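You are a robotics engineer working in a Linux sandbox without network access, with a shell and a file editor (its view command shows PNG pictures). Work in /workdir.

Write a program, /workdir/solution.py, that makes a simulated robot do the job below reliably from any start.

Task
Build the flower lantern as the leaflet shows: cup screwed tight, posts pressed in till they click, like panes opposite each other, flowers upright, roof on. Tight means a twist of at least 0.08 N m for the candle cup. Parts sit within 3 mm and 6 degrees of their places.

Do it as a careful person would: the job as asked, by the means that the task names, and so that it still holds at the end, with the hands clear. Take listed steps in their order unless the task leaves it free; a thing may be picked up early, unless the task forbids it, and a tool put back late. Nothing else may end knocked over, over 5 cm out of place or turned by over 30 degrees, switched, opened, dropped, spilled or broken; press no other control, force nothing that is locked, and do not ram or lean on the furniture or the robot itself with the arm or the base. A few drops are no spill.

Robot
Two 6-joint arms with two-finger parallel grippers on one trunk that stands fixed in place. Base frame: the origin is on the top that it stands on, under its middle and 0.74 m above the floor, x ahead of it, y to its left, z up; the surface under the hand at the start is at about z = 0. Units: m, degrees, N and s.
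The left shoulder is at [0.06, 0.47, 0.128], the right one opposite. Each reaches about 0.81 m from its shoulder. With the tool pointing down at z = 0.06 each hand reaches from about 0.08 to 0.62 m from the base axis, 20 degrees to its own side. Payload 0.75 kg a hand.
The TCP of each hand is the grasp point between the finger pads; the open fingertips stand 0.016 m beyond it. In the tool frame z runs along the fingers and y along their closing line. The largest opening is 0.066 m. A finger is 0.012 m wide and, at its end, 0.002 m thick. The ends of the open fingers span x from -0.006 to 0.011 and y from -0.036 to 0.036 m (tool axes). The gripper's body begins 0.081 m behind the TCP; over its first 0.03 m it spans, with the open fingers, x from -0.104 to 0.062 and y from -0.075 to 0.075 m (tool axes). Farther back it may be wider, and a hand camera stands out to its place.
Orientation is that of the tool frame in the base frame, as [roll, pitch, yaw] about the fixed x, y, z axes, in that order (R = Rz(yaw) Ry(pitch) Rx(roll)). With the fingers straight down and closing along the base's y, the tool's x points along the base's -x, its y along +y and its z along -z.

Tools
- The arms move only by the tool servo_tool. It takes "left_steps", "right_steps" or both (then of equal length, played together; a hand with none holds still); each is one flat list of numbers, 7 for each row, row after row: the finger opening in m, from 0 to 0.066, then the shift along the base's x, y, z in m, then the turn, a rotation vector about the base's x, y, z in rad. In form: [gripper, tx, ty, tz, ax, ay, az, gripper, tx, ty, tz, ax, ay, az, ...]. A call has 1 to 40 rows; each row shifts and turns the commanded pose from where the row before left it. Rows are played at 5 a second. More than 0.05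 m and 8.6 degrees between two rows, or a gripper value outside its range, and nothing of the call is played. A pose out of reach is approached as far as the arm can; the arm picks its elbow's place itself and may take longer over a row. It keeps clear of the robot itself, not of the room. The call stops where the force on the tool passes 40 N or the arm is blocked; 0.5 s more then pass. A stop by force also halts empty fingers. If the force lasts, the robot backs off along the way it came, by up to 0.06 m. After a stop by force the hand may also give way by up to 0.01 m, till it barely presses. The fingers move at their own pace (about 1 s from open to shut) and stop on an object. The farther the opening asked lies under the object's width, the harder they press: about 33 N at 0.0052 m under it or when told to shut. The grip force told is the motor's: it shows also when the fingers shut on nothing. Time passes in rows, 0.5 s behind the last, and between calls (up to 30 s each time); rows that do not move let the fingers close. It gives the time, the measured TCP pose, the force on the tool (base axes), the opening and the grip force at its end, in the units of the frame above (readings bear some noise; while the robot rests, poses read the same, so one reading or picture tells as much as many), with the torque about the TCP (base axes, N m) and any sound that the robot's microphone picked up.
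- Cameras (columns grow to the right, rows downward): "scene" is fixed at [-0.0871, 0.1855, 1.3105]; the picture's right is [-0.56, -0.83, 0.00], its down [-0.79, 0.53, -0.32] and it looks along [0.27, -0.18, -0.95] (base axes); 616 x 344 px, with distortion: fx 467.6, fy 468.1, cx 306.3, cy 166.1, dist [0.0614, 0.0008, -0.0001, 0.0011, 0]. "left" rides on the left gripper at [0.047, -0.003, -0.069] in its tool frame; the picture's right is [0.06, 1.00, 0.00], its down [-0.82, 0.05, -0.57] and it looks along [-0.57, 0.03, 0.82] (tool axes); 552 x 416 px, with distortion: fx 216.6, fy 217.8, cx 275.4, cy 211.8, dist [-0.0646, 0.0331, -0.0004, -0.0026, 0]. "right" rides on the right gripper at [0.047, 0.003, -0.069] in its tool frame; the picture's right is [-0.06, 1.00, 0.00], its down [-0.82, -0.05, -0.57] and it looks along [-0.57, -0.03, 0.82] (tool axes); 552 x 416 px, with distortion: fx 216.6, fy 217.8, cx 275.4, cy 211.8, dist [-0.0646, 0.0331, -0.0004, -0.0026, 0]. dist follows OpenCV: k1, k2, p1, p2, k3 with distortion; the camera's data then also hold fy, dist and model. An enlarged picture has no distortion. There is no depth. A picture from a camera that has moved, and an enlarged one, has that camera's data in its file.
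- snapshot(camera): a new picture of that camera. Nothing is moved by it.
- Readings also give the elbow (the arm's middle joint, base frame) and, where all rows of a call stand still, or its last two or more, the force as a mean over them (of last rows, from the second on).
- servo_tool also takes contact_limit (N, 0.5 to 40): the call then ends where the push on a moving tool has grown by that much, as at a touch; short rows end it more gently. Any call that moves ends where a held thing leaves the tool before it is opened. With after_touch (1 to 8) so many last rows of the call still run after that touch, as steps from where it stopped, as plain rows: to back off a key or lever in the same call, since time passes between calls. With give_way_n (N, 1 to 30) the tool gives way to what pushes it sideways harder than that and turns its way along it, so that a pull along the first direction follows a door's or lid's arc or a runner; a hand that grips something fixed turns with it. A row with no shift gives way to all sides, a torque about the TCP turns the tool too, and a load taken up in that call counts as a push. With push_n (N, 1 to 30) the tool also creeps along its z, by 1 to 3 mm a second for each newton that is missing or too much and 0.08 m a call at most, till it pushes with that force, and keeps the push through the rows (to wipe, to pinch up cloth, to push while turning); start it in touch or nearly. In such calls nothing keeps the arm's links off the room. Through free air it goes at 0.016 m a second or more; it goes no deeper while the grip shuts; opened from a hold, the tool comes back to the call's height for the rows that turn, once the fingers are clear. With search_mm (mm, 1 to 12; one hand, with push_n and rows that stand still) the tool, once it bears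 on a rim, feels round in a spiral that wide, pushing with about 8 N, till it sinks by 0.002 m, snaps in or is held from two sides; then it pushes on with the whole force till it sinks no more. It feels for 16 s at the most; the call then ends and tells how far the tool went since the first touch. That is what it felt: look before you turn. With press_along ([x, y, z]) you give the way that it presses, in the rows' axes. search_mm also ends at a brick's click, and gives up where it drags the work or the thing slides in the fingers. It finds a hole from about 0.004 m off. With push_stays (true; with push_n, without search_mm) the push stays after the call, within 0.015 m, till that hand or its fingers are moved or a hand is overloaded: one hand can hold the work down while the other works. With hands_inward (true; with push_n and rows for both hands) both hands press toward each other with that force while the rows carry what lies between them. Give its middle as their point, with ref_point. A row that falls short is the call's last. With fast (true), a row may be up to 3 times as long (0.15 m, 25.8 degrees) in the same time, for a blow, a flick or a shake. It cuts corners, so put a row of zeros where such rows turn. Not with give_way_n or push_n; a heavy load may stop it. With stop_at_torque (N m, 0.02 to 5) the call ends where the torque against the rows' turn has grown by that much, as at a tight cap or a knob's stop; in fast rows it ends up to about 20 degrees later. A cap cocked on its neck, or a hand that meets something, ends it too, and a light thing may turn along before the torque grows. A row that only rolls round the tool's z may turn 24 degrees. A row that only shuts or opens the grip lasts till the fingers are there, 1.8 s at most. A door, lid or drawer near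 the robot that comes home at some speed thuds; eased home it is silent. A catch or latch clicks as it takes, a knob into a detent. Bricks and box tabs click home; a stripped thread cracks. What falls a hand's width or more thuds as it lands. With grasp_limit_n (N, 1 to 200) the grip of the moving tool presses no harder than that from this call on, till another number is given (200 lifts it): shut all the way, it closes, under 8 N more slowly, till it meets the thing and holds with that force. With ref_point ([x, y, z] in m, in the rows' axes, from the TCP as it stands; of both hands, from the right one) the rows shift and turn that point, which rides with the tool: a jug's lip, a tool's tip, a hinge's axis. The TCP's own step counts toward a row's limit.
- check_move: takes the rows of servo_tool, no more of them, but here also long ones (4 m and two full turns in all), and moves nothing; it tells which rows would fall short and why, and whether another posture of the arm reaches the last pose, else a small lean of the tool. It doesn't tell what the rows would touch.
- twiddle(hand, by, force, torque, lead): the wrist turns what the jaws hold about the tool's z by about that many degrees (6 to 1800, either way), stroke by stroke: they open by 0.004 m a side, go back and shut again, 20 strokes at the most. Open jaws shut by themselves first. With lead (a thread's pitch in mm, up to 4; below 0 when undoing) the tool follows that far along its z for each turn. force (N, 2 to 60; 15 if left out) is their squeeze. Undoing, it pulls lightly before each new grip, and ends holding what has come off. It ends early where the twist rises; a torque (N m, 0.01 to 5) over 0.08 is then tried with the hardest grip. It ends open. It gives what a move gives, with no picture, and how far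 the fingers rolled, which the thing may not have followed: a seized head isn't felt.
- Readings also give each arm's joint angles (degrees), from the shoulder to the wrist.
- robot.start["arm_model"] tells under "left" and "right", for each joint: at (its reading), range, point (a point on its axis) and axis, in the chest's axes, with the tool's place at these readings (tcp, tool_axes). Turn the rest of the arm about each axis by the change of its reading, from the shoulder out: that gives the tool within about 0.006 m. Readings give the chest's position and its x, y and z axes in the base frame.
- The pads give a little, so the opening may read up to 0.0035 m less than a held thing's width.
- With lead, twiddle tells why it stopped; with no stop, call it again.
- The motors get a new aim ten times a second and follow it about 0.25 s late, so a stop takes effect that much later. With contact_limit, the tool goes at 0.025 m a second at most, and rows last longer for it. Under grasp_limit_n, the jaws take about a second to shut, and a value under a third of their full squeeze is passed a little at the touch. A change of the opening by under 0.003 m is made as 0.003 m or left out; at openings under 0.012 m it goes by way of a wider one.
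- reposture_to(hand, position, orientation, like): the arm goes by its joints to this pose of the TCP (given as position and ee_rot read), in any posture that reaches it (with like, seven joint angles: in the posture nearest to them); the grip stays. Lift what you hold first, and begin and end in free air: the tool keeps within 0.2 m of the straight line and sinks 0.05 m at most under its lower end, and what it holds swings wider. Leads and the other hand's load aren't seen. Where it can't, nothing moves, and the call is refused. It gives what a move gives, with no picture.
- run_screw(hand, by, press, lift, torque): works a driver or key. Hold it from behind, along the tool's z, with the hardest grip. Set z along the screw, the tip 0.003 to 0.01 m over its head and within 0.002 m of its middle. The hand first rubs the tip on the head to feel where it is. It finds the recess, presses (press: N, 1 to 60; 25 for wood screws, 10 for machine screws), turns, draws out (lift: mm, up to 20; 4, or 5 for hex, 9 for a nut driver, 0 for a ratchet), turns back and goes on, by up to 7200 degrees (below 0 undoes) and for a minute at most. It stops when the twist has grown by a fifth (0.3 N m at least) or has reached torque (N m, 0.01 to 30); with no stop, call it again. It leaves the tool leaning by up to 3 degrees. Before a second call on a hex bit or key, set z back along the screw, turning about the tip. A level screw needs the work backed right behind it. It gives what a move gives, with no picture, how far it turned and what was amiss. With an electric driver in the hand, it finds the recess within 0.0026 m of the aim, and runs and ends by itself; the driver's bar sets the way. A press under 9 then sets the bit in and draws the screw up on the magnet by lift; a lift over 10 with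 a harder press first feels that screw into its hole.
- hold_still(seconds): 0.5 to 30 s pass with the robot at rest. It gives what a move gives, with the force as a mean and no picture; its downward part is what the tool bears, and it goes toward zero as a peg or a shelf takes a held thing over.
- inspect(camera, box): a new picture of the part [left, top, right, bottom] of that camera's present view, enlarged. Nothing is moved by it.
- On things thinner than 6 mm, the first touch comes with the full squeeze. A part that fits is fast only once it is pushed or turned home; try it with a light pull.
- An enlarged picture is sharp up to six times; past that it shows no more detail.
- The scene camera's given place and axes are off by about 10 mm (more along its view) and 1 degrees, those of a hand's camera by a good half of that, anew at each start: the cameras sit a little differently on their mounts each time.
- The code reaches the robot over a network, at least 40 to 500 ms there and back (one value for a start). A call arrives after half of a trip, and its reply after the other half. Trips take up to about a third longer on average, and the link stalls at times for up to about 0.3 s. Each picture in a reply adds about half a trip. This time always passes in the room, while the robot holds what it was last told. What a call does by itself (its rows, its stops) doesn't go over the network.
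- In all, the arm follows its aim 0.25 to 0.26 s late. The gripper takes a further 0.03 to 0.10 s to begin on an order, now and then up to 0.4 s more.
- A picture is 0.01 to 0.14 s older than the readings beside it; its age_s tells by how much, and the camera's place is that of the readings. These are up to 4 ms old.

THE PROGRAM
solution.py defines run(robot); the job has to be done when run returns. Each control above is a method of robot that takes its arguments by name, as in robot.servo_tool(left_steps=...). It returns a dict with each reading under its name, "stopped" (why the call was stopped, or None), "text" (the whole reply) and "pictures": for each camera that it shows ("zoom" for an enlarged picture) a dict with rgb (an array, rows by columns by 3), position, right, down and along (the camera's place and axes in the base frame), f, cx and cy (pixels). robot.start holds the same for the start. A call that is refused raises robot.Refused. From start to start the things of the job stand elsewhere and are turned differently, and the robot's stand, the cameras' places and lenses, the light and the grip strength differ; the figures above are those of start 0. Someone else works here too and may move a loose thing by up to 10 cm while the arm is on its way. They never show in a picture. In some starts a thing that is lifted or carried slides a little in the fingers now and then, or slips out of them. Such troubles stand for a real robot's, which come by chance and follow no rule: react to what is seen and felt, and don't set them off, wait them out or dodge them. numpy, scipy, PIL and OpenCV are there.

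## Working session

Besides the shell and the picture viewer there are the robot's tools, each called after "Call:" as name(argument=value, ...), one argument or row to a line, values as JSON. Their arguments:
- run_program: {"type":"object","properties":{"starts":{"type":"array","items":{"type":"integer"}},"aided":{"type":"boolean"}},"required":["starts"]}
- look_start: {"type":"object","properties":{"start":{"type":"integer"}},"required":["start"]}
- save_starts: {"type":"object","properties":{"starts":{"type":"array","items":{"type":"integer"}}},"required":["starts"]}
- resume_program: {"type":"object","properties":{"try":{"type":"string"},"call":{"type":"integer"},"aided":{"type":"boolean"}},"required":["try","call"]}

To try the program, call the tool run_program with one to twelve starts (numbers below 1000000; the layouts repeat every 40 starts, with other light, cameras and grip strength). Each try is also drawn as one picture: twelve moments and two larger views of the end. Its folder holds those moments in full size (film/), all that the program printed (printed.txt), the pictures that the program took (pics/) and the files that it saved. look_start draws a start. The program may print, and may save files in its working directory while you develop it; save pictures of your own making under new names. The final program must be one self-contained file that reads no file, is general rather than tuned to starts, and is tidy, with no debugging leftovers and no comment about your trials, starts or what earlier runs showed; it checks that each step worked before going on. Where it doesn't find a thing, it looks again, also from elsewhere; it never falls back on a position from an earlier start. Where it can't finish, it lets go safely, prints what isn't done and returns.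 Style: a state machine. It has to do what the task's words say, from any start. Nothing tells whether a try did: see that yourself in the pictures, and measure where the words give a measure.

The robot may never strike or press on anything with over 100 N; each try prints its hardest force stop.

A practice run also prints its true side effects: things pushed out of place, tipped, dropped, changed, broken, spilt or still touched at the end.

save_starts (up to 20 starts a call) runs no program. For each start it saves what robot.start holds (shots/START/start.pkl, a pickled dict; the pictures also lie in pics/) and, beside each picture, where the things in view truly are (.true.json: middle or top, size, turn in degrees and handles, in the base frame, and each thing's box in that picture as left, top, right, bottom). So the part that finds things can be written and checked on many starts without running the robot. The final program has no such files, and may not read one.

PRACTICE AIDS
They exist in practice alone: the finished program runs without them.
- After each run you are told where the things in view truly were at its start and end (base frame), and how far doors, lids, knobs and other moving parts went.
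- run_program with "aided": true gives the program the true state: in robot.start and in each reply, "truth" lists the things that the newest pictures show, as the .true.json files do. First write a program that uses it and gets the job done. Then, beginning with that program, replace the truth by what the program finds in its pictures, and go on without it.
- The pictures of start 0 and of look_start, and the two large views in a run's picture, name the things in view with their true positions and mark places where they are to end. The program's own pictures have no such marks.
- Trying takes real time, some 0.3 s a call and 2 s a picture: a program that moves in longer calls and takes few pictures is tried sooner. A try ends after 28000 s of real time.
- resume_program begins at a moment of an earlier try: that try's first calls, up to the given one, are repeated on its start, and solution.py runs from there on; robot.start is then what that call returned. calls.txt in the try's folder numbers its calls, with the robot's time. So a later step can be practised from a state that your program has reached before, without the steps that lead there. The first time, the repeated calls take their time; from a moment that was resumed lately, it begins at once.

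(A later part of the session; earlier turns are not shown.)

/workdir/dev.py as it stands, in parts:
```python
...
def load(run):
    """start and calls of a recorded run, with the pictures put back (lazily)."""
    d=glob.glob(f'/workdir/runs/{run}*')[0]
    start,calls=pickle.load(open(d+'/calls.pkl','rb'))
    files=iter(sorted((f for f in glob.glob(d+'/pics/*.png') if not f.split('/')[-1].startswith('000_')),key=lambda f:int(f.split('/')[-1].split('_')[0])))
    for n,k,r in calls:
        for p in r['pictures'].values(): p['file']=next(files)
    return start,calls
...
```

```bash
cd /workdir && cat exp/devlib.py exp/e10.py dev.py tmp/pics.py tmp/plan1.py; cat tmp/p2.txt; ls runs/010_start3 runs/010_start3/film; cat start0/pics/000_scene.json; ls shots/3 shots/3/pics
```

```text
# ---------------------------------------------------------------- DEV
import pickle,time
np.set_printoptions(precision=2,suppress=True,linewidth=200)
LOGF=open('log.txt','w')
def log(*a): print(*a,file=LOGF,flush=True)
def six(T): return (as_six(T)*[1e3,1e3,1e3,57.3,57.3,57.3]).round(1).tolist()
class Rec:
    def __init__(s,robot): s.r=robot; s.start=robot.start; s.Refused=robot.Refused; s.calls=[]; s.truth={}; s.last=robot.start
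    def __getattr__(s,name):
        def f(**k):
            r=getattr(s.r,name)(**k)
            c=dict(r); c['pictures']={n:{a:b for a,b in p.items() if a!='rgb'} for n,p in r.get('pictures',{}).items()}
            s.calls.append((name,k,c))
            if 'time' in r and 'left_position' in r: s.last=r
            extra=[(a,b) for a,b in r.items() if a not in s.start and 'mean' not in a and a not in('truth','stopped','text','pictures')]
            if r.get('stopped') or extra: log('   #',len(s.calls),name,'STOP' if r.get('stopped') else '',r.get('stopped'),extra)
            return r
        return f
    def save(s): pickle.dump((s.start,s.calls),open('calls.pkl','wb'))
def stub_survey(job,robot):
    sc,pl=job.scene,job.planner; T={}; shots=[]
    def note(r):
        for t in r.get('truth') or []: T[t['name']]=t
    note(robot.start)
    for arm in sc.arms:
        side=np.sign(arm.kin.shoulder[1]); own=[]
        for (target,eye,roll),gap in zip((((0.32,0.25,0),(0.24,0.3,0.38),0),((0.3,0.0,0),(0.2,0.2,0.36),30),((0.3,0.0,0),(0.36,0.22,0.34),-30),((0.3,0.2,0),(0.15,0.24,0.33),0)),(66,25,45,66)):
            target,eye=np.array(target)*(1,side,1),np.array(eye)*(1,side,1)
            q=arm.joints(pl.aim_camera(arm,target,target-eye,norm(target-eye),roll*side)); arm.opening=gap*MM
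            arm.follow([q]); pic=arm.picture(); note(robot.calls[-1][2]); own.append((pic,arm.gap)); shots.append((arm,pic,arm.q,arm.gap))
            if gap!=45: own.append((arm.picture([138,150,414,358]),arm.gap))
        arm.follow([job.home(arm)])
        eye=Body(None,arm.told_mount.copy(),spread(5*MM,0.6))
        f=Fit([(View(p,eye),Body(finger_shape(g),np.eye(4))) for p,g in own],[eye],tries=3000); arm.seen_mount=eye.T
        log('mount',six(inv(arm.told_mount)@eye.T),np.round(list(f.support.values()),2))
    b=T['lantern plinth']; W=shift(*b['centre'][:2])@turn(EZ,b['yaw']+90)
    sc.board=Body(board_shape(),W); sc.plinth=Body(plinth_shape(),W,sc.CREEP)
    tight=spread(mm(.7,.7,.2),np.array([.7,.7,1.5]))
    sc.parts=[Part(POST,W@shift(*p,BOARD_TOP),tight) for p in RACK_PLACES]+[Part(PANE,W@shift(*p,BOARD_TOP),tight,n) for p,n in zip(STAND_PLACES,('lavender','heather','heather','lavender'))]
    for p in sc.parts: p.stored=True
    for n,k in(('candle cup',CUP),('beeswax candle',CANDLE),('lantern roof',ROOF)):
        t=T[n]; c=t['centre']; sc.parts.append(Part(k,shift(c[0],c[1],t['foot_top_z'][0])@turn(EZ,t['yaw']+90),spread(mm(2,2,.3),np.array([.3,.3,2]))))
    for arm,pic,q,gap in shots:
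        v=arm.view(pic,arm.eye(q),gap); f=sc.calibrate([v],tries=5000); log('cal',arm.hand,np.round(f.seen_by(v.eye)))
    for arm in sc.arms: log(arm.hand,arm.errors[:3]*1e3,arm.errors[3:12]/DEG,arm.errors[12:15]*1e3,arm.errors[15:]/DEG)
def state(tag,arm,goal=None):
    r=arm.robot.last
    log(tag,'#',len(arm.robot.calls),'t',r['time'],'off',six(inv(goal)@arm.tool@arm.grip) if goal is not None else '','F',r[arm.hand+'_ft_force'],'T',r[arm.hand+'_torque'],'gap',round(arm.gap*1e3,1),r[arm.hand+'_grasp_force'])
_measure=Scene.measure
def measure(s,part,views,cov,tries=1500):
    b=_measure(s,part,views,cov,tries)
    log('   measure',part.name,'#',len(s.arms[0].robot.calls),six(inv(part.T)@b.T),'sup %.2f n %.0f'%(b.support,b.count),'sd',(np.sqrt(np.diag(b.cov))*[1e3,1e3,1e3,57,57,57]).round(2).tolist())
    return b
Scene.measure=measure
_cal=Scene.calibrate
def cal(s,views,tries=1500):
    f=_cal(s,views,tries)
    log('   calib',[(e.arm.hand[0],six(inv(p)@e.T),np.round(f.seen_by(e)).tolist()) for e,p in zip(f.free[:-1],f.prior)],'plinth',[six(inv(s.board.T)@s.plinth.T)[i] for i in(0,1,5)])
    return f
Scene.calibrate=cal
def run(robot):
    robot=Rec(robot)
    try: go(robot)
    finally: robot.save()
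def go(robot):
    job=Handler(Scene(robot)); sc,pl=job.scene,job.planner
    stub_survey(job,robot)
    def begin(name,seat):
        goal=sc.plinth.T@seat
        way,direct=pl.plan([p for p in sc.parts if p.name==name and p.seat is None],goal)
        arm=way.arm; log('==',name,arm.hand,direct,round(way.cost,1),round(angle(way.grasp[:3,2],-EZ)))
        other=sc.other(arm)
        job.travel(other,job.home(other))
        job.pick(way); state('picked',arm)
        job.watch(other,job.outline(way.part.kind,raised(way.goal,way.entry+HOVER)),way.postures()+[arm.q])
        job.carry_over(way); state('hover',arm,way.goal)
        return way,arm,other
    way,arm,other=begin('cup',shift(z=PLINTH_TOP))
    job.descend(arm,way.goal,mm(16,13,11)); state('near',arm,way.goal)
    for h in(8,6,4,2,0,-2):
        arm.line(job.tool_for(arm,raised(way.goal,h*MM))); state(f'h{h}',arm,way.goal)
    focus=job.outline(CUP,raised(way.goal,4*MM))
    job.sense_grip([arm,other],focus); state('seen',arm,way.goal)
    for k in range(5):
        r=arm.call('twiddle',hand=arm.hand,by=360,lead=1.25,torque=0.15); log(r['text'][:700]); state('tw',arm,way.goal)
        b=sc.measure(way.part,sc.look([arm,other],focus),spread(2*MM,2)); log('cup at',six(inv(way.goal)@b.T))
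        if r['stopped'] : break
    job.release(arm); way.part.seat=inv(sc.plinth.T)@way.goal
    job.travel(arm,job.home(arm))
    b=sc.measure(way.part,sc.look([other],focus),spread(2*MM,2)); log('cup at',six(inv(way.goal)@b.T))
    way,arm,other=begin('post',shift(PITCH,-PITCH,PLINTH_TOP-10*MM))
    v=sc.shoot([other],apply(arm.tool@arm.grip,mm((-8,-8,0),(8,8,0),(0,0,15),(0,0,-12))))
    job.descend(arm,way.goal,mm(18,15,13)); state('near',arm,way.goal)
    for h in(10,8,6,4,2,0,-2,-2,-2,-2,-3,-3,-3):
        arm.line(job.tool_for(arm,raised(way.goal,h*MM))); state(f'h{h}',arm,way.goal)
    job.sense_grip([arm,other],job.outline(POST,way.goal)); state('seen',arm,way.goal)
    v=sc.shoot([other],apply(arm.tool@arm.grip,mm((-8,-8,0),(8,8,0),(0,0,15),(0,0,-12))))
    r=arm.play([],still=10,push_n=20,press_along=[0,0,-1]); log(r['text'][:700]); state('push',arm,way.goal)
    job.sense_grip([arm,other],job.outline(POST,way.goal)); state('seen',arm,way.goal)
    job.release(arm)
    b=sc.measure(way.part,sc.look([arm,other],job.outline(POST,way.goal)),spread(2*MM,2)); log('post at',six(inv(way.goal)@b.T))
import glob,pickle,json
for f in sorted(glob.glob('/workdir/src/*.py')): exec(compile(open(f).read(),f,'exec'))
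np.set_printoptions(precision=3,suppress=True,linewidth=200)
def readpose(r,h): return pose(Rotation.from_euler('xyz',r[h+'_ee_rot'],degrees=True).as_matrix(),r[h+'_position'])
def campose(p):
    R=np.column_stack([p['right'],p['down'],p['along']]); u,_,v=np.linalg.svd(R)
    return pose(u@v,p['position'])
def draw(view,fit=None,bodies=(),hiders=(),sc=2,crop=None,gamma=0.7,mask=False):
    im=((view.rgb[:,:,::-1]/255.)**gamma*255).astype(np.uint8)
    if mask: im[view.blocked>0]=im[view.blocked>0]//2+np.array([60,0,0],np.uint8)
    im=cv2.resize(im,None,fx=sc,fy=sc,interpolation=cv2.INTER_CUBIC)
    def dot(p,c): cv2.circle(im,(int(((p[0]+.5)*sc-.5)*16),int(((p[1]+.5)*sc-.5)*16)),14,c,-1,cv2.LINE_AA,4)
    for b in bodies:
        for p in Match(view,b,hiders).at: dot(p,(255,255,0))
    if fit is not None:
        for m in fit.matches:
            if m.view is view:
                for p,f in zip(view.project(apply(m.body.T,m.points)),m.found): dot(p,(0,255,0) if f else (0,0,255))
    if crop is not None: im=im[int(crop[1]*sc):int(crop[3]*sc),int(crop[0]*sc):int(crop[2]*sc)]
    return im
def tile(ims,cols,out='/workdir/tmp/m.png'):
    H=max(i.shape[0] for i in ims);W=max(i.shape[1] for i in ims)
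    ims=[cv2.copyMakeBorder(i,0,H-i.shape[0],0,W-i.shape[1],0) for i in ims]
    while len(ims)%cols: ims.append(ims[0]*0)
    cv2.imwrite(out,np.vstack([np.hstack(ims[i:i+cols]) for i in range(0,len(ims),cols)]))
def mount(D,h):
    L=[l for l in D['log'] if l['tag'].startswith('finger') and l['cam']==h][:6]
    N=nudge(np.mean([as_six(inv(readpose(l['read'],h))@campose(l['pic'])) for l in D['log'] if l['cam']==h],0))
    eye=Body(None,N.copy(),spread(5*MM,0.6))
    Fit([(View(l['pic'],eye),Body(finger_shape(l['read'][h+'_finger_gap']),np.eye(4))) for l in L],[eye],tries=3000)
    return N,eye.T
def mask(v,M,gap):
    for s in(-1,1):
        for Q in finger_points(s,gap): v.block(apply(inv(M),Q),3*v.focal[0]/216)
def load(run):
    """start and calls of a recorded run, with the pictures put back (lazily)."""
    d=glob.glob(f'/workdir/runs/{run}*')[0]
    start,calls=pickle.load(open(d+'/calls.pkl','rb'))
    files=iter(sorted((f for f in glob.glob(d+'/pics/*.png') if not f.split('/')[-1].startswith('000_')),key=lambda f:int(f.split('/')[-1].split('_')[0])))
    for n,k,r in calls:
        for p in r['pictures'].values(): p['file']=next(files)
    return start,calls
def pic(calls,n): return cv2.imread(next(iter(calls[n-1][2]['pictures'].values()))['file'])
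import sys; sys.path.insert(0,'/workdir')
from dev import *
s,c=load(sys.argv[1]); g=lambda im:((im/255.)**0.75*255).astype(np.uint8)
tile([cv2.flip(g(pic(c,int(n))),-1) for n in sys.argv[3:]],int(sys.argv[2]))
import sys,time; sys.path.insert(0,'/workdir')
from dev import *
class R: pass
def world(s):
    r=R(); r.start=pickle.load(open(f'/workdir/shots/{s}/start.pkl','rb')); T={}
    for f in glob.glob(f'/workdir/shots/{s}/pics/*.true.json'):
        for t in json.load(open(f))['things']: T[t['name']]=t
    sc=Scene(r); b=T.get('lantern plinth') or T['flower lantern work board']
    W=shift(*b['centre'][:2])@turn(EZ,b['yaw']+90)
    sc.board=Body(board_shape(),W); sc.plinth=Body(plinth_shape(),W,spread(MM,1))
    sc.parts=[Part(POST,W@shift(*p,BOARD_TOP),None) for p in RACK_PLACES]+[Part(PANE,W@shift(*p,BOARD_TOP),None,n) for p,n in zip(STAND_PLACES,('lavender','heather','heather','lavender'))]
    for n,k in(('candle cup',CUP),('beeswax candle',CANDLE),('lantern roof',ROOF)):
        if n not in T: continue
        t=T[n]; c=t['centre']
        if k is CANDLE and t['tilt']>45: P=shift(*c)@turn(EZ,b['yaw']+90+(180 if FLIP else 0))@turn(EY,90)@shift(z=-0.032)
        else: P=shift(c[0],c[1],t['foot_top_z'][0])@turn(EZ,t['yaw']+90)
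        sc.parts.append(Part(k,P,None))
    return sc,W
FLIP=0
def steps():
    yield 'cup',shift(z=PLINTH_TOP)
    yield 'candle',shift(z=PLINTH_TOP+11*MM)
    for x,y in CORNERS: yield 'post',shift(x*PITCH,y*PITCH,PLINTH_TOP-10*MM)
    for x in(1,-1): yield 'lavender',shift(x*PITCH,0,PLINTH_TOP)
    for y in(1,-1): yield 'heather',shift(0,y*PITCH,PLINTH_TOP)@turn(EZ,90)
    yield 'roof',shift(z=147.2*MM)
if __name__=='__main__':
  for s in map(int,sys.argv[1:]):
    FLIP=s%2
    sc,W=world(s); pl=Planner(sc); out=[]; t0=time.time()
    for name,seat in steps():
        ps=[p for p in sc.parts if p.name==name and p.seat is None]
        if not ps: out.append('?'); continue
        txt=''
        for leg in range(3):
            way,direct=pl.plan(ps,W@seat)
            if way is None: txt+='NONE'; ps[0].seat=seat; break
            txt+=f"{way.arm.hand[0]}{angle(way.grasp[:3,2],-EZ):.0f}"+(f"^{way.short/MM:.0f}" if way.short else '')+(f"({way.cost:.0f})" if way.cost>4 else '')
            way.part.T=way.goal
            if direct: way.part.seat=seat; break
            txt+='>'
        out.append(txt)
    print(s,W[:2,3].round(2),round(heading(W[:3,0])),' '.join(out),round(time.time()-t0),flush=True)
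20 [0.31 0.  ] 0 l15>l0 l0 l20 l10 l0 l0 r30 r10 l30^8 r10 l10 5
21 [0.36 0.11] 2 NONE l0 l10 l0 l0 l10 l30^8 r40^8 l10 r60^16(5) l0 3
22 [ 0.32 -0.05] 0 r0 l75(7)>l30 l30 l20 l10 l0 r20 r10 r30^8 r10 l25 8
23 [ 0.31 -0.05] 2 l0>r0 l15 l30 l20 l10 l0 r20 r10 r30^8 r10 l20 4
24 [ 0.33 -0.01] 1 l0 l0 l20 l10 l0 l0 r30^8 r10 r50^8 r10 l20 1
25 [ 0.31 -0.1 ] 0 r0 r0 r40 l30 l20 l10 r10 r0 r10 r0 r25 2
26 [ 0.3  -0.07] 2 l15>r0 r0 l30 l30 l10 l0 r10 r10 r20 r0 l25 3
27 [0.31 0.  ] 1 l0 l0 l20 l10 l0 l0 r30 r10 l30^8 r10 l10 1
28 [ 0.35 -0.14] 2 l0>r0 l45 r40 r40 l40 l20 r10 r0 r10 r0 r20 5
29 [0.3  0.06] 4 l0 l15 l10 l0 l0 l10 l30^8 r30 l20 r30^8 l0 1
30 [ 0.36 -0.05] 0 r0 l15 l40 l30 l20 l10 r30 r10 r40 r10 l25 1
31 [ 0.27 -0.04] 2 l15>r0 l15 l20 l20 l0 l0 r10 r10 r30 r10 l20 5
32 [0.36 0.1 ] 0 l30>l0 l0 l10 l0 l0 l0 l30^8 r40^8 l20 r60^16(5) l10 4
33 [ 0.36 -0.12] 0 l0>r0 l30 r40 l40 l30 l20 r10 r0 r20 r0 r25 4
34 [0.26 0.04] -1 l0 l0 l10 l0 l0 l10 r30^8 r20 l20 r20 l0 1
35 [0.36 0.  ] 0 l0 l15 l30 l20 l10 l0 r30^16 r20 l40^8 r20 l20 1
36 [ 0.29 -0.04] 1 l0 l0 l30 l20 l10 l0 r20 r10 r30^8 r10 l20 1
37 [ 0.33 -0.01] 1 l0 l0 l30 l20 l10 l0 r30 r10 r50^8 r10 l20 1
38 [0.31 0.05] 0 l0 l0 l10 l0 l0 l10 l30^16 r30 l20 r30^8 l10 1
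39 [ 0.34 -0.08] -3 r0 l45 l50 l30 l20 l10 r20 r10 r30 r10 l30 1
runs/010_start3:
calls.pkl
calls.txt
film
film.png
log.txt
pics
printed.txt
solution.py

runs/010_start3/film:
00_0s.png
01_13s.png
02_29s.png
03_52s.png
04_65s.png
05_80s.png
06_92s.png
07_134s.png
08_151s.png
09_179s.png
10_199s.png
11_210s.png
{"position": [-0.0871, 0.1855, 1.3105], "right": [-0.5551, -0.8318, 0.0], "down": [-0.7878, 0.5257, -0.321], "along": [0.267, -0.1782, -0.9471], "f": 467.6, "cx": 306.3, "cy": 166.1, "fy": 468.1, "dist": [0.0614, 0.0008, -0.0001, 0.0011, 0], "model": "radial", "age_s": 0.058}shots/3:
pics
start.pkl

shots/3/pics:
000_left.json
000_left.png
000_left.true.json
000_right.json
000_right.png
000_right.true.json
000_scene.json
000_scene.png
000_scene.true.json
```

View /workdir/runs/010_start3/film.png

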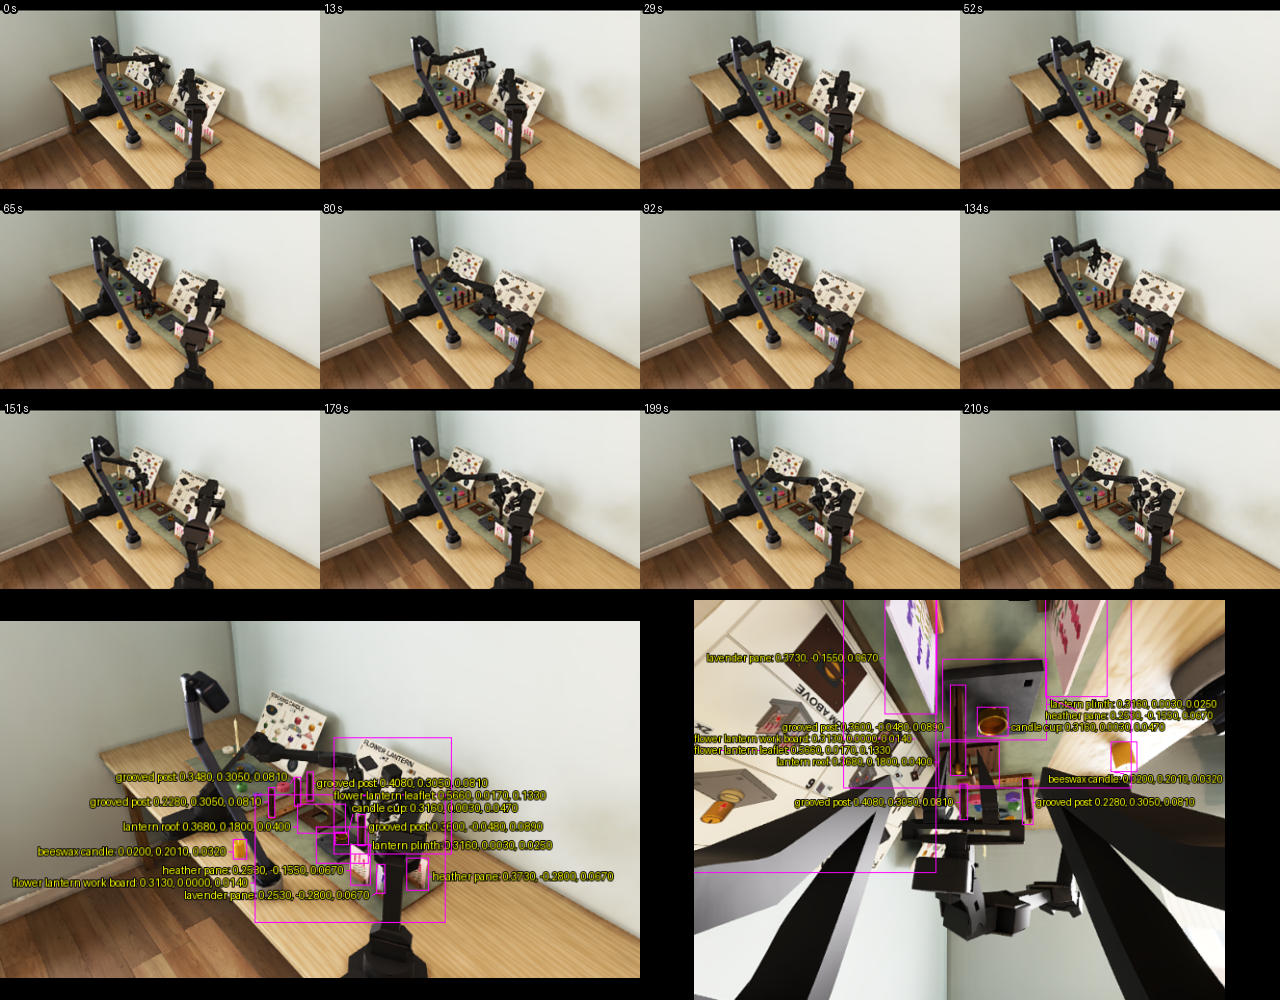

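```bash
cd /workdir && cut -c1-420 runs/010_start3/log.txt | grep -v '^   #' | head -70; python -c "
import json
d=json.load(open('shots/3/pics/000_left.true.json')); print(d.keys())
for t in d['things']: print(t)
" | cut -c1-400
```

```text
mount [2.8, -1.8, 6.0, 0.1, 0.6, 0.1] [0.98 0.98 0.85 0.89 0.94 0.95 0.94]
mount [-2.6, -2.4, 2.4, -0.3, -0.8, -0.3] [0.96 0.96 0.88 0.84 0.85 0.99 1.  ]
   calib [('l', [0.7, -1.7, 13.6, 1.0, 2.4, 1.9], [214.0, 259.0])] plinth [0.0, 0.0, 0.0]
cal left [214. 259.]
   calib [('l', [1.2, 2.7, -6.4, -0.9, 0.7, 0.0], [216.0, 239.0])] plinth [-0.2, -0.1, 0.0]
cal left [216. 239.]
   calib [('l', [0.9, 1.7, -4.6, -1.0, 0.1, -0.3], [271.0, 306.0])] plinth [-0.2, -0.1, 0.1]
cal left [271. 306.]
   calib [('l', [1.3, 2.7, -2.8, -0.2, -0.0, -0.0], [356.0, 392.0])] plinth [-0.3, 0.1, 0.1]
cal left [356. 392.]
   calib [('r', [5.2, -4.7, 0.4, -0.9, -0.6, 5.2], [303.0, 327.0])] plinth [-0.1, 0.1, 0.0]
cal right [303. 327.]
   calib [('r', [1.7, -1.9, -2.3, -0.1, 0.3, 0.1], [378.0, 447.0])] plinth [-0.3, -0.1, 0.1]
cal right [378. 447.]
   calib [('r', [-0.2, -0.7, -0.2, -0.1, 0.0, 0.1], [389.0, 476.0])] plinth [-0.1, -0.1, 0.1]
cal right [389. 476.]
   calib [('r', [0.5, 0.3, 0.1, 0.0, -0.1, -0.0], [315.0, 338.0])] plinth [-0.3, -0.1, 0.1]
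cal right [315. 338.]
left [ 1.91 -4.87 -0.77] [-0.43  0.26 -0.84  0.09  0.17  0.69 -3.27  0.37  0.  ] [0.21 0.14 0.29] [-0.12  0.04  0.01]
right [-3.95 -3.31 -1.98] [ 0.05 -0.23 -0.86 -0.1  -0.15  0.38  2.4  -1.36  4.31] [ 0.44 -0.05 -0.09] [-0.08  0.12  0.06]
== cup left True 0.8 0
   calib [('l', [-1.1, 0.3, -0.4, -0.2, -0.1, -0.2], [442.0, 479.0])] plinth [-0.3, -0.1, 0.1]
   measure cup # 28 [-0.1, -0.0, -0.2, 0.9, 0.4, -0.0] sup 0.62 n 458 sd [0.05, 0.04, 0.06, 0.11, 0.13, 1.99]
picked # 33 t 66.7 off  F [0.5, -1.5, -5.6] T [-0.13, -0.16, 0.0] gap 44.5 31.7
   calib [('l', [0.2, 0.7, 0.9, 0.0, -0.1, 0.0], [257.0, 324.0]), ('r', [0.2, -0.1, 0.2, 0.1, -0.0, 0.1], [480.0, 516.0])] plinth [-0.0, 0.3, -0.0]
   measure cup # 41 [-0.3, -0.1, -0.1, -0.7, 0.2, 0.0] sup 0.79 n 706 sd [0.03, 0.03, 0.03, 0.06, 0.08, 2.49]
   calib [('l', [0.3, 0.2, 0.1, 0.0, -0.0, 0.0], [267.0, 326.0]), ('r', [0.1, -0.0, 0.1, 0.0, -0.0, 0.0], [480.0, 515.0])] plinth [-0.0, 0.3, -0.0]
   measure cup # 45 [-0.1, 0.0, 0.0, 0.0, -0.0, 0.0] sup 0.79 n 706 sd [0.03, 0.03, 0.03, 0.06, 0.08, 2.49]
hover # 45 t 81.9 off [-0.4, -0.2, 19.1, -0.6, 0.5, -0.4] F [-4.4, 6.8, -0.7] T [-0.12, -0.02, 0.04] gap 44.5 32.2
near # 49 t 86.6 off [-0.1, 0.3, 12.9, 0.2, 0.1, 0.2] F [-6.0, 8.9, -2.2] T [-0.12, -0.13, 0.01] gap 44.5 31.9
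h8 # 50 t 87.4 off [2.1, -1.6, 11.9, -0.3, -0.4, -0.2] F [1.0, 0.9, 2.0] T [0.21, 0.07, 0.01] gap 44.5 32.1
h6 # 51 t 88.2 off [1.5, -1.5, 8.1, -0.3, -0.3, -0.3] F [1.4, -3.3, 9.9] T [0.24, 0.16, 0.04] gap 44.5 32.5
h4 # 52 t 89.0 off [1.6, -1.6, 8.1, 0.1, -0.6, -0.2] F [2.1, -5.2, 14.3] T [0.23, 0.17, -0.05] gap 44.5 31.6
h2 # 53 t 89.9 off [1.6, -1.5, 8.0, -0.1, -0.9, -0.1] F [1.2, -4.1, 16.1] T [0.35, 0.12, -0.01] gap 44.5 31.6
h0 # 54 t 90.7 off [1.6, -1.5, 7.9, -0.1, -1.0, -0.1] F [-2.2, 0.5, 21.7] T [0.19, 0.12, -0.01] gap 44.5 31.7
h-2 # 55 t 91.5 off [0.5, -1.4, -2.9, 0.0, 0.0, -0.2] F [-1.8, -1.3, 18.1] T [0.07, -0.03, -0.04] gap 44.6 31.1
   calib [('l', [-0.1, 0.3, 0.3, 0.0, -0.0, -0.0], [279.0, 321.0]), ('r', [0.3, -0.0, -0.2, -0.0, 0.0, 0.0], [493.0, 537.0])] plinth [0.1, 0.2, -0.1]
   measure cup # 59 [-1.3, 2.5, 5.5, 0.4, 0.3, -0.0] sup 0.76 n 696 sd [0.03, 0.04, 0.03, 0.06, 0.08, 2.49]
seen # 59 t 91.5 off [-0.4, 1.6, 2.8, 0.5, 0.3, -0.1] F [-1.8, -1.3, 18.1] T [0.07, -0.03, -0.04] gap 44.6 31.1
time: 121.4
left_position: [0.3167, 0.0037, 0.0509]
left_ee_rot: [-178.5, 2.2, -7.4]
left_ft_force: [-1.7, 4.0, 0.0]
left_mean force: [-1.14, 2.81, 1.82]
left_torque: [0.2, 0.02, -0.04]
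left_finger_gap: 0.0642
left_grasp_force: 0.1
left_joint angles: [60.8, 42.5, 0.0, 58.7, 0.9, 81.2, -126.8]
left_elbow: [0.18, 0.2551, 0.3091]
right_position: [0.2071, -0.0895, 0.2005]
right_ee_rot: [-170.8, 36.1, -127.0]
right_ft_force: [-0.1, 0.7, 0.4]
right_mean force: [-0.08, -0.33, 0.74]
right_torque: [-0.07, 0.0, -0.03]
right_finger_gap: 0.0659
right_grasp_force: 0.2
right_joint angles: [80.5, -7.4, 0.0, 111.5, -31.6, 51.5, 45.1]
right_elbow: [0.063, -0.45, 0.433]
chest position: [0.0001, 0.0001, 0.1278
tw # 60 t 121.4 off [-2.5, 7.6, 1.8, 3.9, -0.2, 111.0] F [-1.7, 4.0, 0.0] T [0.2, 0.02, -0.04] gap 64.2 0.1
   calib [('l', [0.0, 0.0, 0.0, 0.0, 0.0, 0.0], [115.0, 404.0]), ('r', [-0.0, 0.1, 0.2, -0.0, 0.0, -0.0], [260.0, 463.0])] plinth [0.1, 0.2, -0.1]
   measure cup # 64 [-4.5, 0.3, 1.3, -1.6, 2.1, -0.0] sup 0.76 n 812 sd [0.02, 0.03, 0.02, 0.06, 0.06, 1.99]
cup at [-1.2, 4.3, 3.2, 0.7, -0.1, 111.0]
   calib [('r', [0.0, -0.0, 0.2, 0.0, 0.0, -0.1], [376.0, 680.0])] plinth [0.1, 0.2, -0.1]
   measure cup # 70 [-0.7, 4.0, 3.1, 0.5, 0.2, -0.0] sup 0.83 n 372 sd [0.07, 0.23, 0.17, 0.1, 0.13, 1.99]
cup at [-0.7, 4.0, 3.1, 0.5, 0.2, -0.0]
== post left True 0.5 20
   calib [('l', [0.9, 2.1, 0.8, 0.2, 0.1, 0.4], [1494.0, 1593.0])] plinth [0.1, 0.4, -0.1]
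   measure post # 74 [-0.0, -0.4, -0.0, -0.2, 0.0, 0.1] sup 0.97 n 342 sd [0.07, 0.37, 0.14, 0.19, 0.03, 0.28]
picked # 78 t 155.1 off  F [1.0, 0.2, -3.3] T [-0.1, -0.16, 0.05] gap 15.2 32.2
dict_keys(['time_s', 'things'])
{'name': 'lantern plinth', 'centre': [0.313, 0.0, 0.025], 'size': [0.13, 0.13, 0.028], 'yaw': -90.0, 'tilt': 0, 'foot_top_z': [0.011, 0.039], 'box': [-38, -25, 126, 122]}
{'name': 'beeswax candle', 'centre': [0.02, 0.201, 0.032], 'size': [0.038, 0.038, 0.064], 'yaw': 42.0, 'tilt': 0, 'foot_top_z': [0.0, 0.064]}
{'name': 'lavender pane', 'centre': [0.373, -0.155, 0.067], 'size': [0.087, 0.003, 0.112], 'yaw': -90.0, 'tilt': 0, 'foot_top_z': [0.011, 0.123]}
{'name': 'heather pane', 'centre': [0.373, -0.28, 0.067], 'size': [0.087, 0.003, 0.112], 'yaw': -90.0, 'tilt': 0, 'foot_top_z': [0.011, 0.123]}
{'name': 'heather pane', 'centre': [0.253, -0.155, 0.067], 'size': [0.087, 0.003, 0.112], 'yaw': -90.0, 'tilt': 0, 'foot_top_z': [0.011, 0.123]}
{'name': 'lavender pane', 'centre': [0.253, -0.28, 0.067], 'size': [0.087, 0.003, 0.112], 'yaw': -90.0, 'tilt': 0, 'foot_top_z': [0.011, 0.123]}
{'name': 'lantern roof', 'centre': [0.368, 0.18, 0.04], 'size': [0.13, 0.13, 0.058], 'yaw': -90.0, 'tilt': 0, 'foot_top_z': [0.011, 0.069], 'box': [147, 38, 285, 167]}
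{'name': 'candle cup', 'centre': [0.226, 0.151, 0.024], 'size': [0.046, 0.046, 0.026], 'yaw': -144.0, 'tilt': 0, 'foot_top_z': [0.011, 0.037]}
{'name': 'grooved post', 'centre': [0.228, 0.305, 0.081], 'size': [0.016, 0.016, 0.139], 'yaw': -90.0, 'tilt': 0, 'foot_top_z': [0.011, 0.15]}
{'name': 'grooved post', 'centre': [0.288, 0.305, 0.081], 'size': [0.016, 0.016, 0.139], 'yaw': -90.0, 'tilt': 0, 'foot_top_z': [0.011, 0.15], 'box': [337, -3, 443, 42]}
{'name': 'grooved post', 'centre': [0.348, 0.305, 0.081], 'size': [0.016, 0.016, 0.139], 'yaw': -90.0, 'tilt': 0, 'foot_top_z': [0.011, 0.15], 'box': [327, 91, 399, 138]}
{'name': 'grooved post', 'centre': [0.408, 0.305, 0.081], 'size': [0.016, 0.016, 0.139], 'yaw': -90.0, 'tilt': 0, 'foot_top_z': [0.011, 0.15], 'box': [318, 144, 367, 198]}
{'name': 'flower lantern work board', 'centre': [0.313, 0.0, 0.014], 'size': [0.68, 0.28, 0.027], 'yaw': -90.0, 'tilt': 0, 'foot_top_z': [0.0, 0.027], 'box': [-38, -25, 381, 178]}
{'name': 'pink fluted bead', 'centre': [0.383, 0.45, 0.023], 'size': [0.056, 0.056, 0.024], 'yaw': -90.0, 'tilt': 0, 'foot_top_z': [0.011, 0.035], 'box': [411, 110, 466, 159]}
{'name': 'flower lantern leaflet', 'centre': [0.566, 0.017, 0.133], 'size': [0.42, 0.193, 0.265], 'yaw': -90.0, 'tilt': 0, 'foot_top_z': [0.0, 0.265], 'box': [-37, 184, 268, 448]}
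{'name': 'purple square bead', 'centre': [0.253, 0.45, 0.024], 'size': [0.036, 0.036, 0.026], 'yaw': -42.0, 'tilt': 0, 'foot_top_z': [0.011, 0.037], 'box': [475, -16, 551, 27]}
```

```bash
cd /workdir && cat tmp/st1.py; tail -40 runs/009_start25/solution.py | cut -c1-220; OMP_NUM_THREADS=1 python tmp/st1.py 2>&1 | head -70 | cut -c1-200; python -c "
import pickle,numpy as np
s=pickle.load(open('shots/3/start.pkl','rb')); print(np.array(s['arm_model']['left']['range']).tolist(), np.array(s['arm_model']['right']['range']).tolist())"
```

```text
import sys; sys.path.insert(0,'/workdir')
from dev import *
for run,h in(('009_start25','left'),('006_start3','left'),('006_start3','right'),('006_start12','left')):
    D=pickle.load(open(f'runs/{run}/log.pkl','rb')); K=Kinematics(D['start'],h)
    X=[];Y=[];Q=[]
    for m in D['moves']:
        r=m['read']; q=K.inverse(readpose(r,h)); qa=K.inverse(pose(m['cmd'][h][1],m['cmd'][h][0]))
        if q is None or qa is None or (m['name']=='servo_tool' and h+'_steps' not in m['k']): continue
        tau=K.jacobian(q).T@np.r_[r[h+'_ft_force'],r[h+'_torque']]
        X.append((qa-q)/DEG);Y.append(tau);Q.append(q)
    X=np.array(X);Y=np.array(Y);Q=np.array(Q)
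    print(run,h,len(X),'tau sd',Y.std(0),'mean',Y.mean(0),'max',np.abs(Y).max(0))
    if run.startswith('009'):
        ok=np.abs(np.diff(Q,axis=0)).max(1)<3*DEG; dX=np.diff(X,axis=0)[ok];dY=np.diff(Y,axis=0)[ok]
        print('k',(dX*dY).sum(0)/(dX*dX).sum(0),'corr',[np.corrcoef(dX[:,j],dY[:,j])[0,1].round(2) for j in range(6)])
        print(np.hstack([X,Y,np.vstack([np.zeros(6),np.diff(Q,axis=0)/DEG])])[5:32].round(2))
        return p
    def save(s): pickle.dump(dict(log=s.log,moves=s.moves,start=s.r.start),open('log.pkl','wb'))
    def look(s,h,target,dist,az,el,roll=0,**k):
        R=rz(az)@ry(el-55.2)@DOWN@rz(roll)
        along=R@np.array([-0.57,0,0.82])
        c=np.array(target)-dist*along
        return s.go(h,c-R@np.array([0.047,0,-0.069]),R,**k)

def run(robot):
    x=X(robot)
    K={h:Kinematics(robot.start,h) for h in x.g}
    for h,sg in(('left',1),('right',-1)):
        x.cmd[h]=(x.cmd[h][0],DOWN)
        x.go(h,[0.22,0.32*sg,0.3],DOWN)
    # gripper pictures
    x.go('right',[0.25,-0.16,0.2],DOWN,tail=3)
    x.go('left',[0.25,0.10,0.25],rz(-90)@ry(-50)@DOWN,tail=3)
    x.pic('left',tag='finger')
    for yaw in(0,45,90,135,180):
        x.go('right',[0.25,-0.16,0.2],rz(yaw)@DOWN,g=0.066 if yaw!=135 else 0.01,tail=3); x.pic('left',tag='grip')
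    x.go('right',[0.22,-0.32,0.3],rz(90)@DOWN,g=0.066)
    out=[]
    def err(h,p,R):
        p1,R1=x.pose(h); return np.array(p)-p1,Ro.from_matrix(R@R1.T).as_rotvec()
    def rel(h,p,R,tail=0,gain=1,**k):
        d,r=err(h,p,R); x.step(h,d*gain,r*gain,tail=tail,**k)
    h='left'
    for p,R in(([0.3,0.05,0.24],rz(-90)@ry(-20)@DOWN),([0.35,-0.1,0.24],rz(-90)@ry(-60)@DOWN),([0.28,0.2,0.24],rz(-90)@DOWN)):
        p=np.array(p)
        for mode in range(3):
            rel(h,p+[-0.05,0.08,0.04],R); rel(h,p+[0,0,0.03],R,tail=1); E=[]
            zs={0:[0]*10,1:[22,15,10,6,3,1,0,0,0,0],2:[20,14,10,8,6,4,2,0,-2,-4]}[mode]
            for z in zs:
                t=p+[0,0,z*1e-3]
                rel(h,t,R,tail=0 if mode<2 else 2); d,r=err(h,t,R); E.append(np.r_[d*1e3,r/DEG])
                out.append((mode,K[h].inverse(pose(R,t)),K[h].inverse(pose(*x.pose(h)[::-1])),K[h].inverse(pose(*x.cmd[h][::-1])),E[-1]))
            x.call('hold_still',seconds=3); d,r=err(h,t,R); E.append(np.r_[d*1e3,r/DEG])
            out.append((mode,K[h].inverse(pose(R,t)),K[h].inverse(pose(*x.pose(h)[::-1])),K[h].inverse(pose(*x.cmd[h][::-1])),E[-1]))
    pickle.dump(out,open('set.pkl','wb'))
    x.save()
009_start25 left 119 tau sd [0.372 0.727 1.36  0.14  0.89  0.033] mean [-0.043 -0.203 -0.626  0.019 -0.326 -0.006] max [1.085 1.995 3.068 0.335 2.145 0.09 ]
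k [ 0.105 -0.918 -1.675 -0.082 -0.158 -0.037] corr [np.float64(0.02), np.float64(-0.29), np.float64(-0.41), np.float64(-0.11), np.float64(-0.06), np.float64(-0.22)]
[[  0.09  -2.05   2.39   0.33  -2.45  -0.37  -0.66  -0.67  -3.07  -0.03  -2.15   0.03   0.03  -0.17   0.46   0.06  -0.13  -0.13]
 [ -0.03  -1.88   2.05   0.27  -2.31  -0.43  -0.59  -0.39  -2.86  -0.06  -2.06  -0.01   0.    -0.9    0.59   0.28  -0.23  -0.09]
 [ -0.1   -1.71   1.65  -0.03  -2.05  -0.3   -0.02   0.04  -2.21   0.09  -1.75  -0.05  -0.04  -0.03   0.11   0.24  -0.15  -0.2 ]
 [ -0.09  -1.49   1.22  -0.27  -1.75  -0.1   -0.71   1.03  -0.47  -0.15  -0.91   0.07  -0.08  -0.04   0.02  -0.06  -0.02  -0.05]
 [ -0.09  -1.21   0.73  -0.44  -1.4    0.07   0.18   0.69   0.37   0.09  -0.15   0.03   0.    -0.05   0.05  -0.08  -0.06   0.02]
 [ -0.01  -0.96   1.12  -0.33  -1.85   0.27   0.07   1.5    2.08  -0.15   0.87   0.01  -0.07   0.02  -0.88  -0.27   0.8   -0.03]
 [  0.04  -0.73   1.56  -0.2   -2.06   0.27   0.13   0.05   0.22   0.1    0.28  -0.     0.02   0.02  -0.06  -0.03  -0.23   0.22]
 [  0.14  -0.53   1.81  -0.19  -2.02   0.26   0.2   -0.7   -0.33   0.14  -0.     0.01  -0.04   0.04   0.17   0.13  -0.25  -0.02]
 [  0.21  -0.26   1.56  -0.13  -1.76   0.21   0.03  -1.25  -0.72   0.1    0.08   0.01   0.03  -0.07   0.5   -0.05  -0.22   0.05]
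 [  0.19  -0.45   1.73  -0.09  -1.96   0.2   -0.32  -0.33   0.47  -0.19   0.5   -0.02   0.01   0.2   -0.17  -0.04   0.19   0.02]
 [ -0.07  -1.5    1.86   0.01  -1.45   0.1   -0.35  -0.53  -2.29  -0.01  -1.57  -0.07  -0.29 -17.02  15.04   0.05   2.52   0.  ]
 [  0.32  -0.63   1.6   -0.19  -2.06   0.19  -0.19  -0.51   0.25  -0.09   0.57  -0.02  -0.03  16.77 -20.94   0.04   3.59   0.97]
 [  0.28  -0.23   1.89  -0.27  -1.96  -0.06   0.28  -1.26  -1.03   0.29  -0.14   0.     0.41   0.47   0.53  -0.06  -1.77   0.1 ]
 [  0.29  -0.44   2.28  -0.33  -2.55  -0.07  -0.16  -0.89  -0.89   0.1   -0.2    0.02  -0.05   0.44   1.49   0.03  -0.7   -0.52]
 [  0.27  -0.87   2.19  -0.31  -2.38  -0.07  -0.14  -0.9   -1.53   0.16  -0.72  -0.01   0.02   0.07   1.65  -0.06  -1.77  -0.21]
 [  0.28  -1.4    2.51  -0.3   -2.66  -0.12  -0.4   -0.69  -1.78   0.1   -1.02   0.04  -0.01  -0.03   0.54   0.05  -0.36  -0.12]
 [  0.21  -1.9    1.94  -0.08  -2.04  -0.4   -0.48  -0.17  -2.76   0.13  -2.07   0.04   0.07  -0.06   1.52  -0.19  -1.48   0.11]
 [  0.09  -1.95   1.65  -0.1   -2.09  -0.25   0.04   0.05  -1.42   0.1   -1.17   0.02   0.04  -0.51   0.17   0.26   0.27  -0.52]
 [ -0.03  -1.84   1.51  -0.13  -2.19   0.02  -0.51   0.88  -0.63  -0.16  -0.85   0.01   0.01  -0.17   0.08   0.    -0.15  -0.16]
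 [ -0.09  -1.78   1.45  -0.19  -1.98   0.35   0.26   0.69  -0.63   0.22  -0.77   0.03  -0.05   0.04  -0.08   0.02  -0.31  -0.05]
 [  0.03  -1.64   1.36  -0.21  -1.79   0.55   0.38   1.34   0.99  -0.02   0.04  -0.02  -0.19  -0.07   0.03  -0.03   0.02   0.12]
 [  0.2   -1.51   1.29  -0.21  -1.96   0.14   0.25   1.99   1.88  -0.03   0.47  -0.03  -0.06   0.01  -0.02  -0.03   0.36   0.61]
 [  0.2   -1.42   1.4   -0.17  -2.02   0.08  -0.25   1.     0.95  -0.12   0.18   0.03   0.01  -0.1   -0.11  -0.04   0.06   0.05]
 [  0.22  -1.63   2.25  -0.33  -1.81   0.18  -0.1   -0.06  -2.13   0.12  -1.69  -0.    -0.47 -17.51  13.92   0.29   2.83  -0.54]
 [  0.48  -0.59   1.5   -0.31  -2.07   0.26   0.18   0.94   2.56  -0.16   1.61  -0.01   0.34  17.24 -19.17  -0.45   2.6    1.04]
 [  0.36  -0.39   2.12  -0.14  -2.29  -0.02  -0.08  -1.13  -0.89   0.08  -0.08  -0.04   0.41   0.81   0.13  -0.09  -1.47   0.13]
 [  0.21  -0.33   2.     0.01  -2.27   0.01   0.11  -1.31  -1.01   0.16  -0.06  -0.02   0.04  -0.01   2.08   0.08  -1.42  -0.56]]
006_start3 left 20 tau sd [0.285 0.294 1.787 0.142 1.027 0.029] mean [0.004 0.185 0.319 0.002 0.05  0.007] max [0.562 1.009 2.528 0.313 1.696 0.06 ]
006_start3 right 21 tau sd [0.266 0.658 2.184 0.146 1.483 0.025] mean [ 0.007  0.316  0.213 -0.038  0.003  0.018] max [0.593 1.828 3.498 0.273 2.483 0.059]
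006_start12 left 21 tau sd [0.223 0.345 1.944 0.186 1.144 0.02 ] mean [-0.034  0.22   0.284  0.007 -0.007  0.011] max [0.491 0.775 2.664 0.513 1.783 0.043]
[[-175.0, 175.0], [-104.0, 70.0], [0.0, 0.0], [2.0, 178.0], [-175.0, 175.0], [-105.0, 126.0], [-175.0, 175.0]] [[-175.0, 175.0], [-104.0, 70.0], [0.0, 0.0], [2.0, 178.0], [-175.0, 175.0], [-105.0, 126.0], [-175.0, 175.0]]
```

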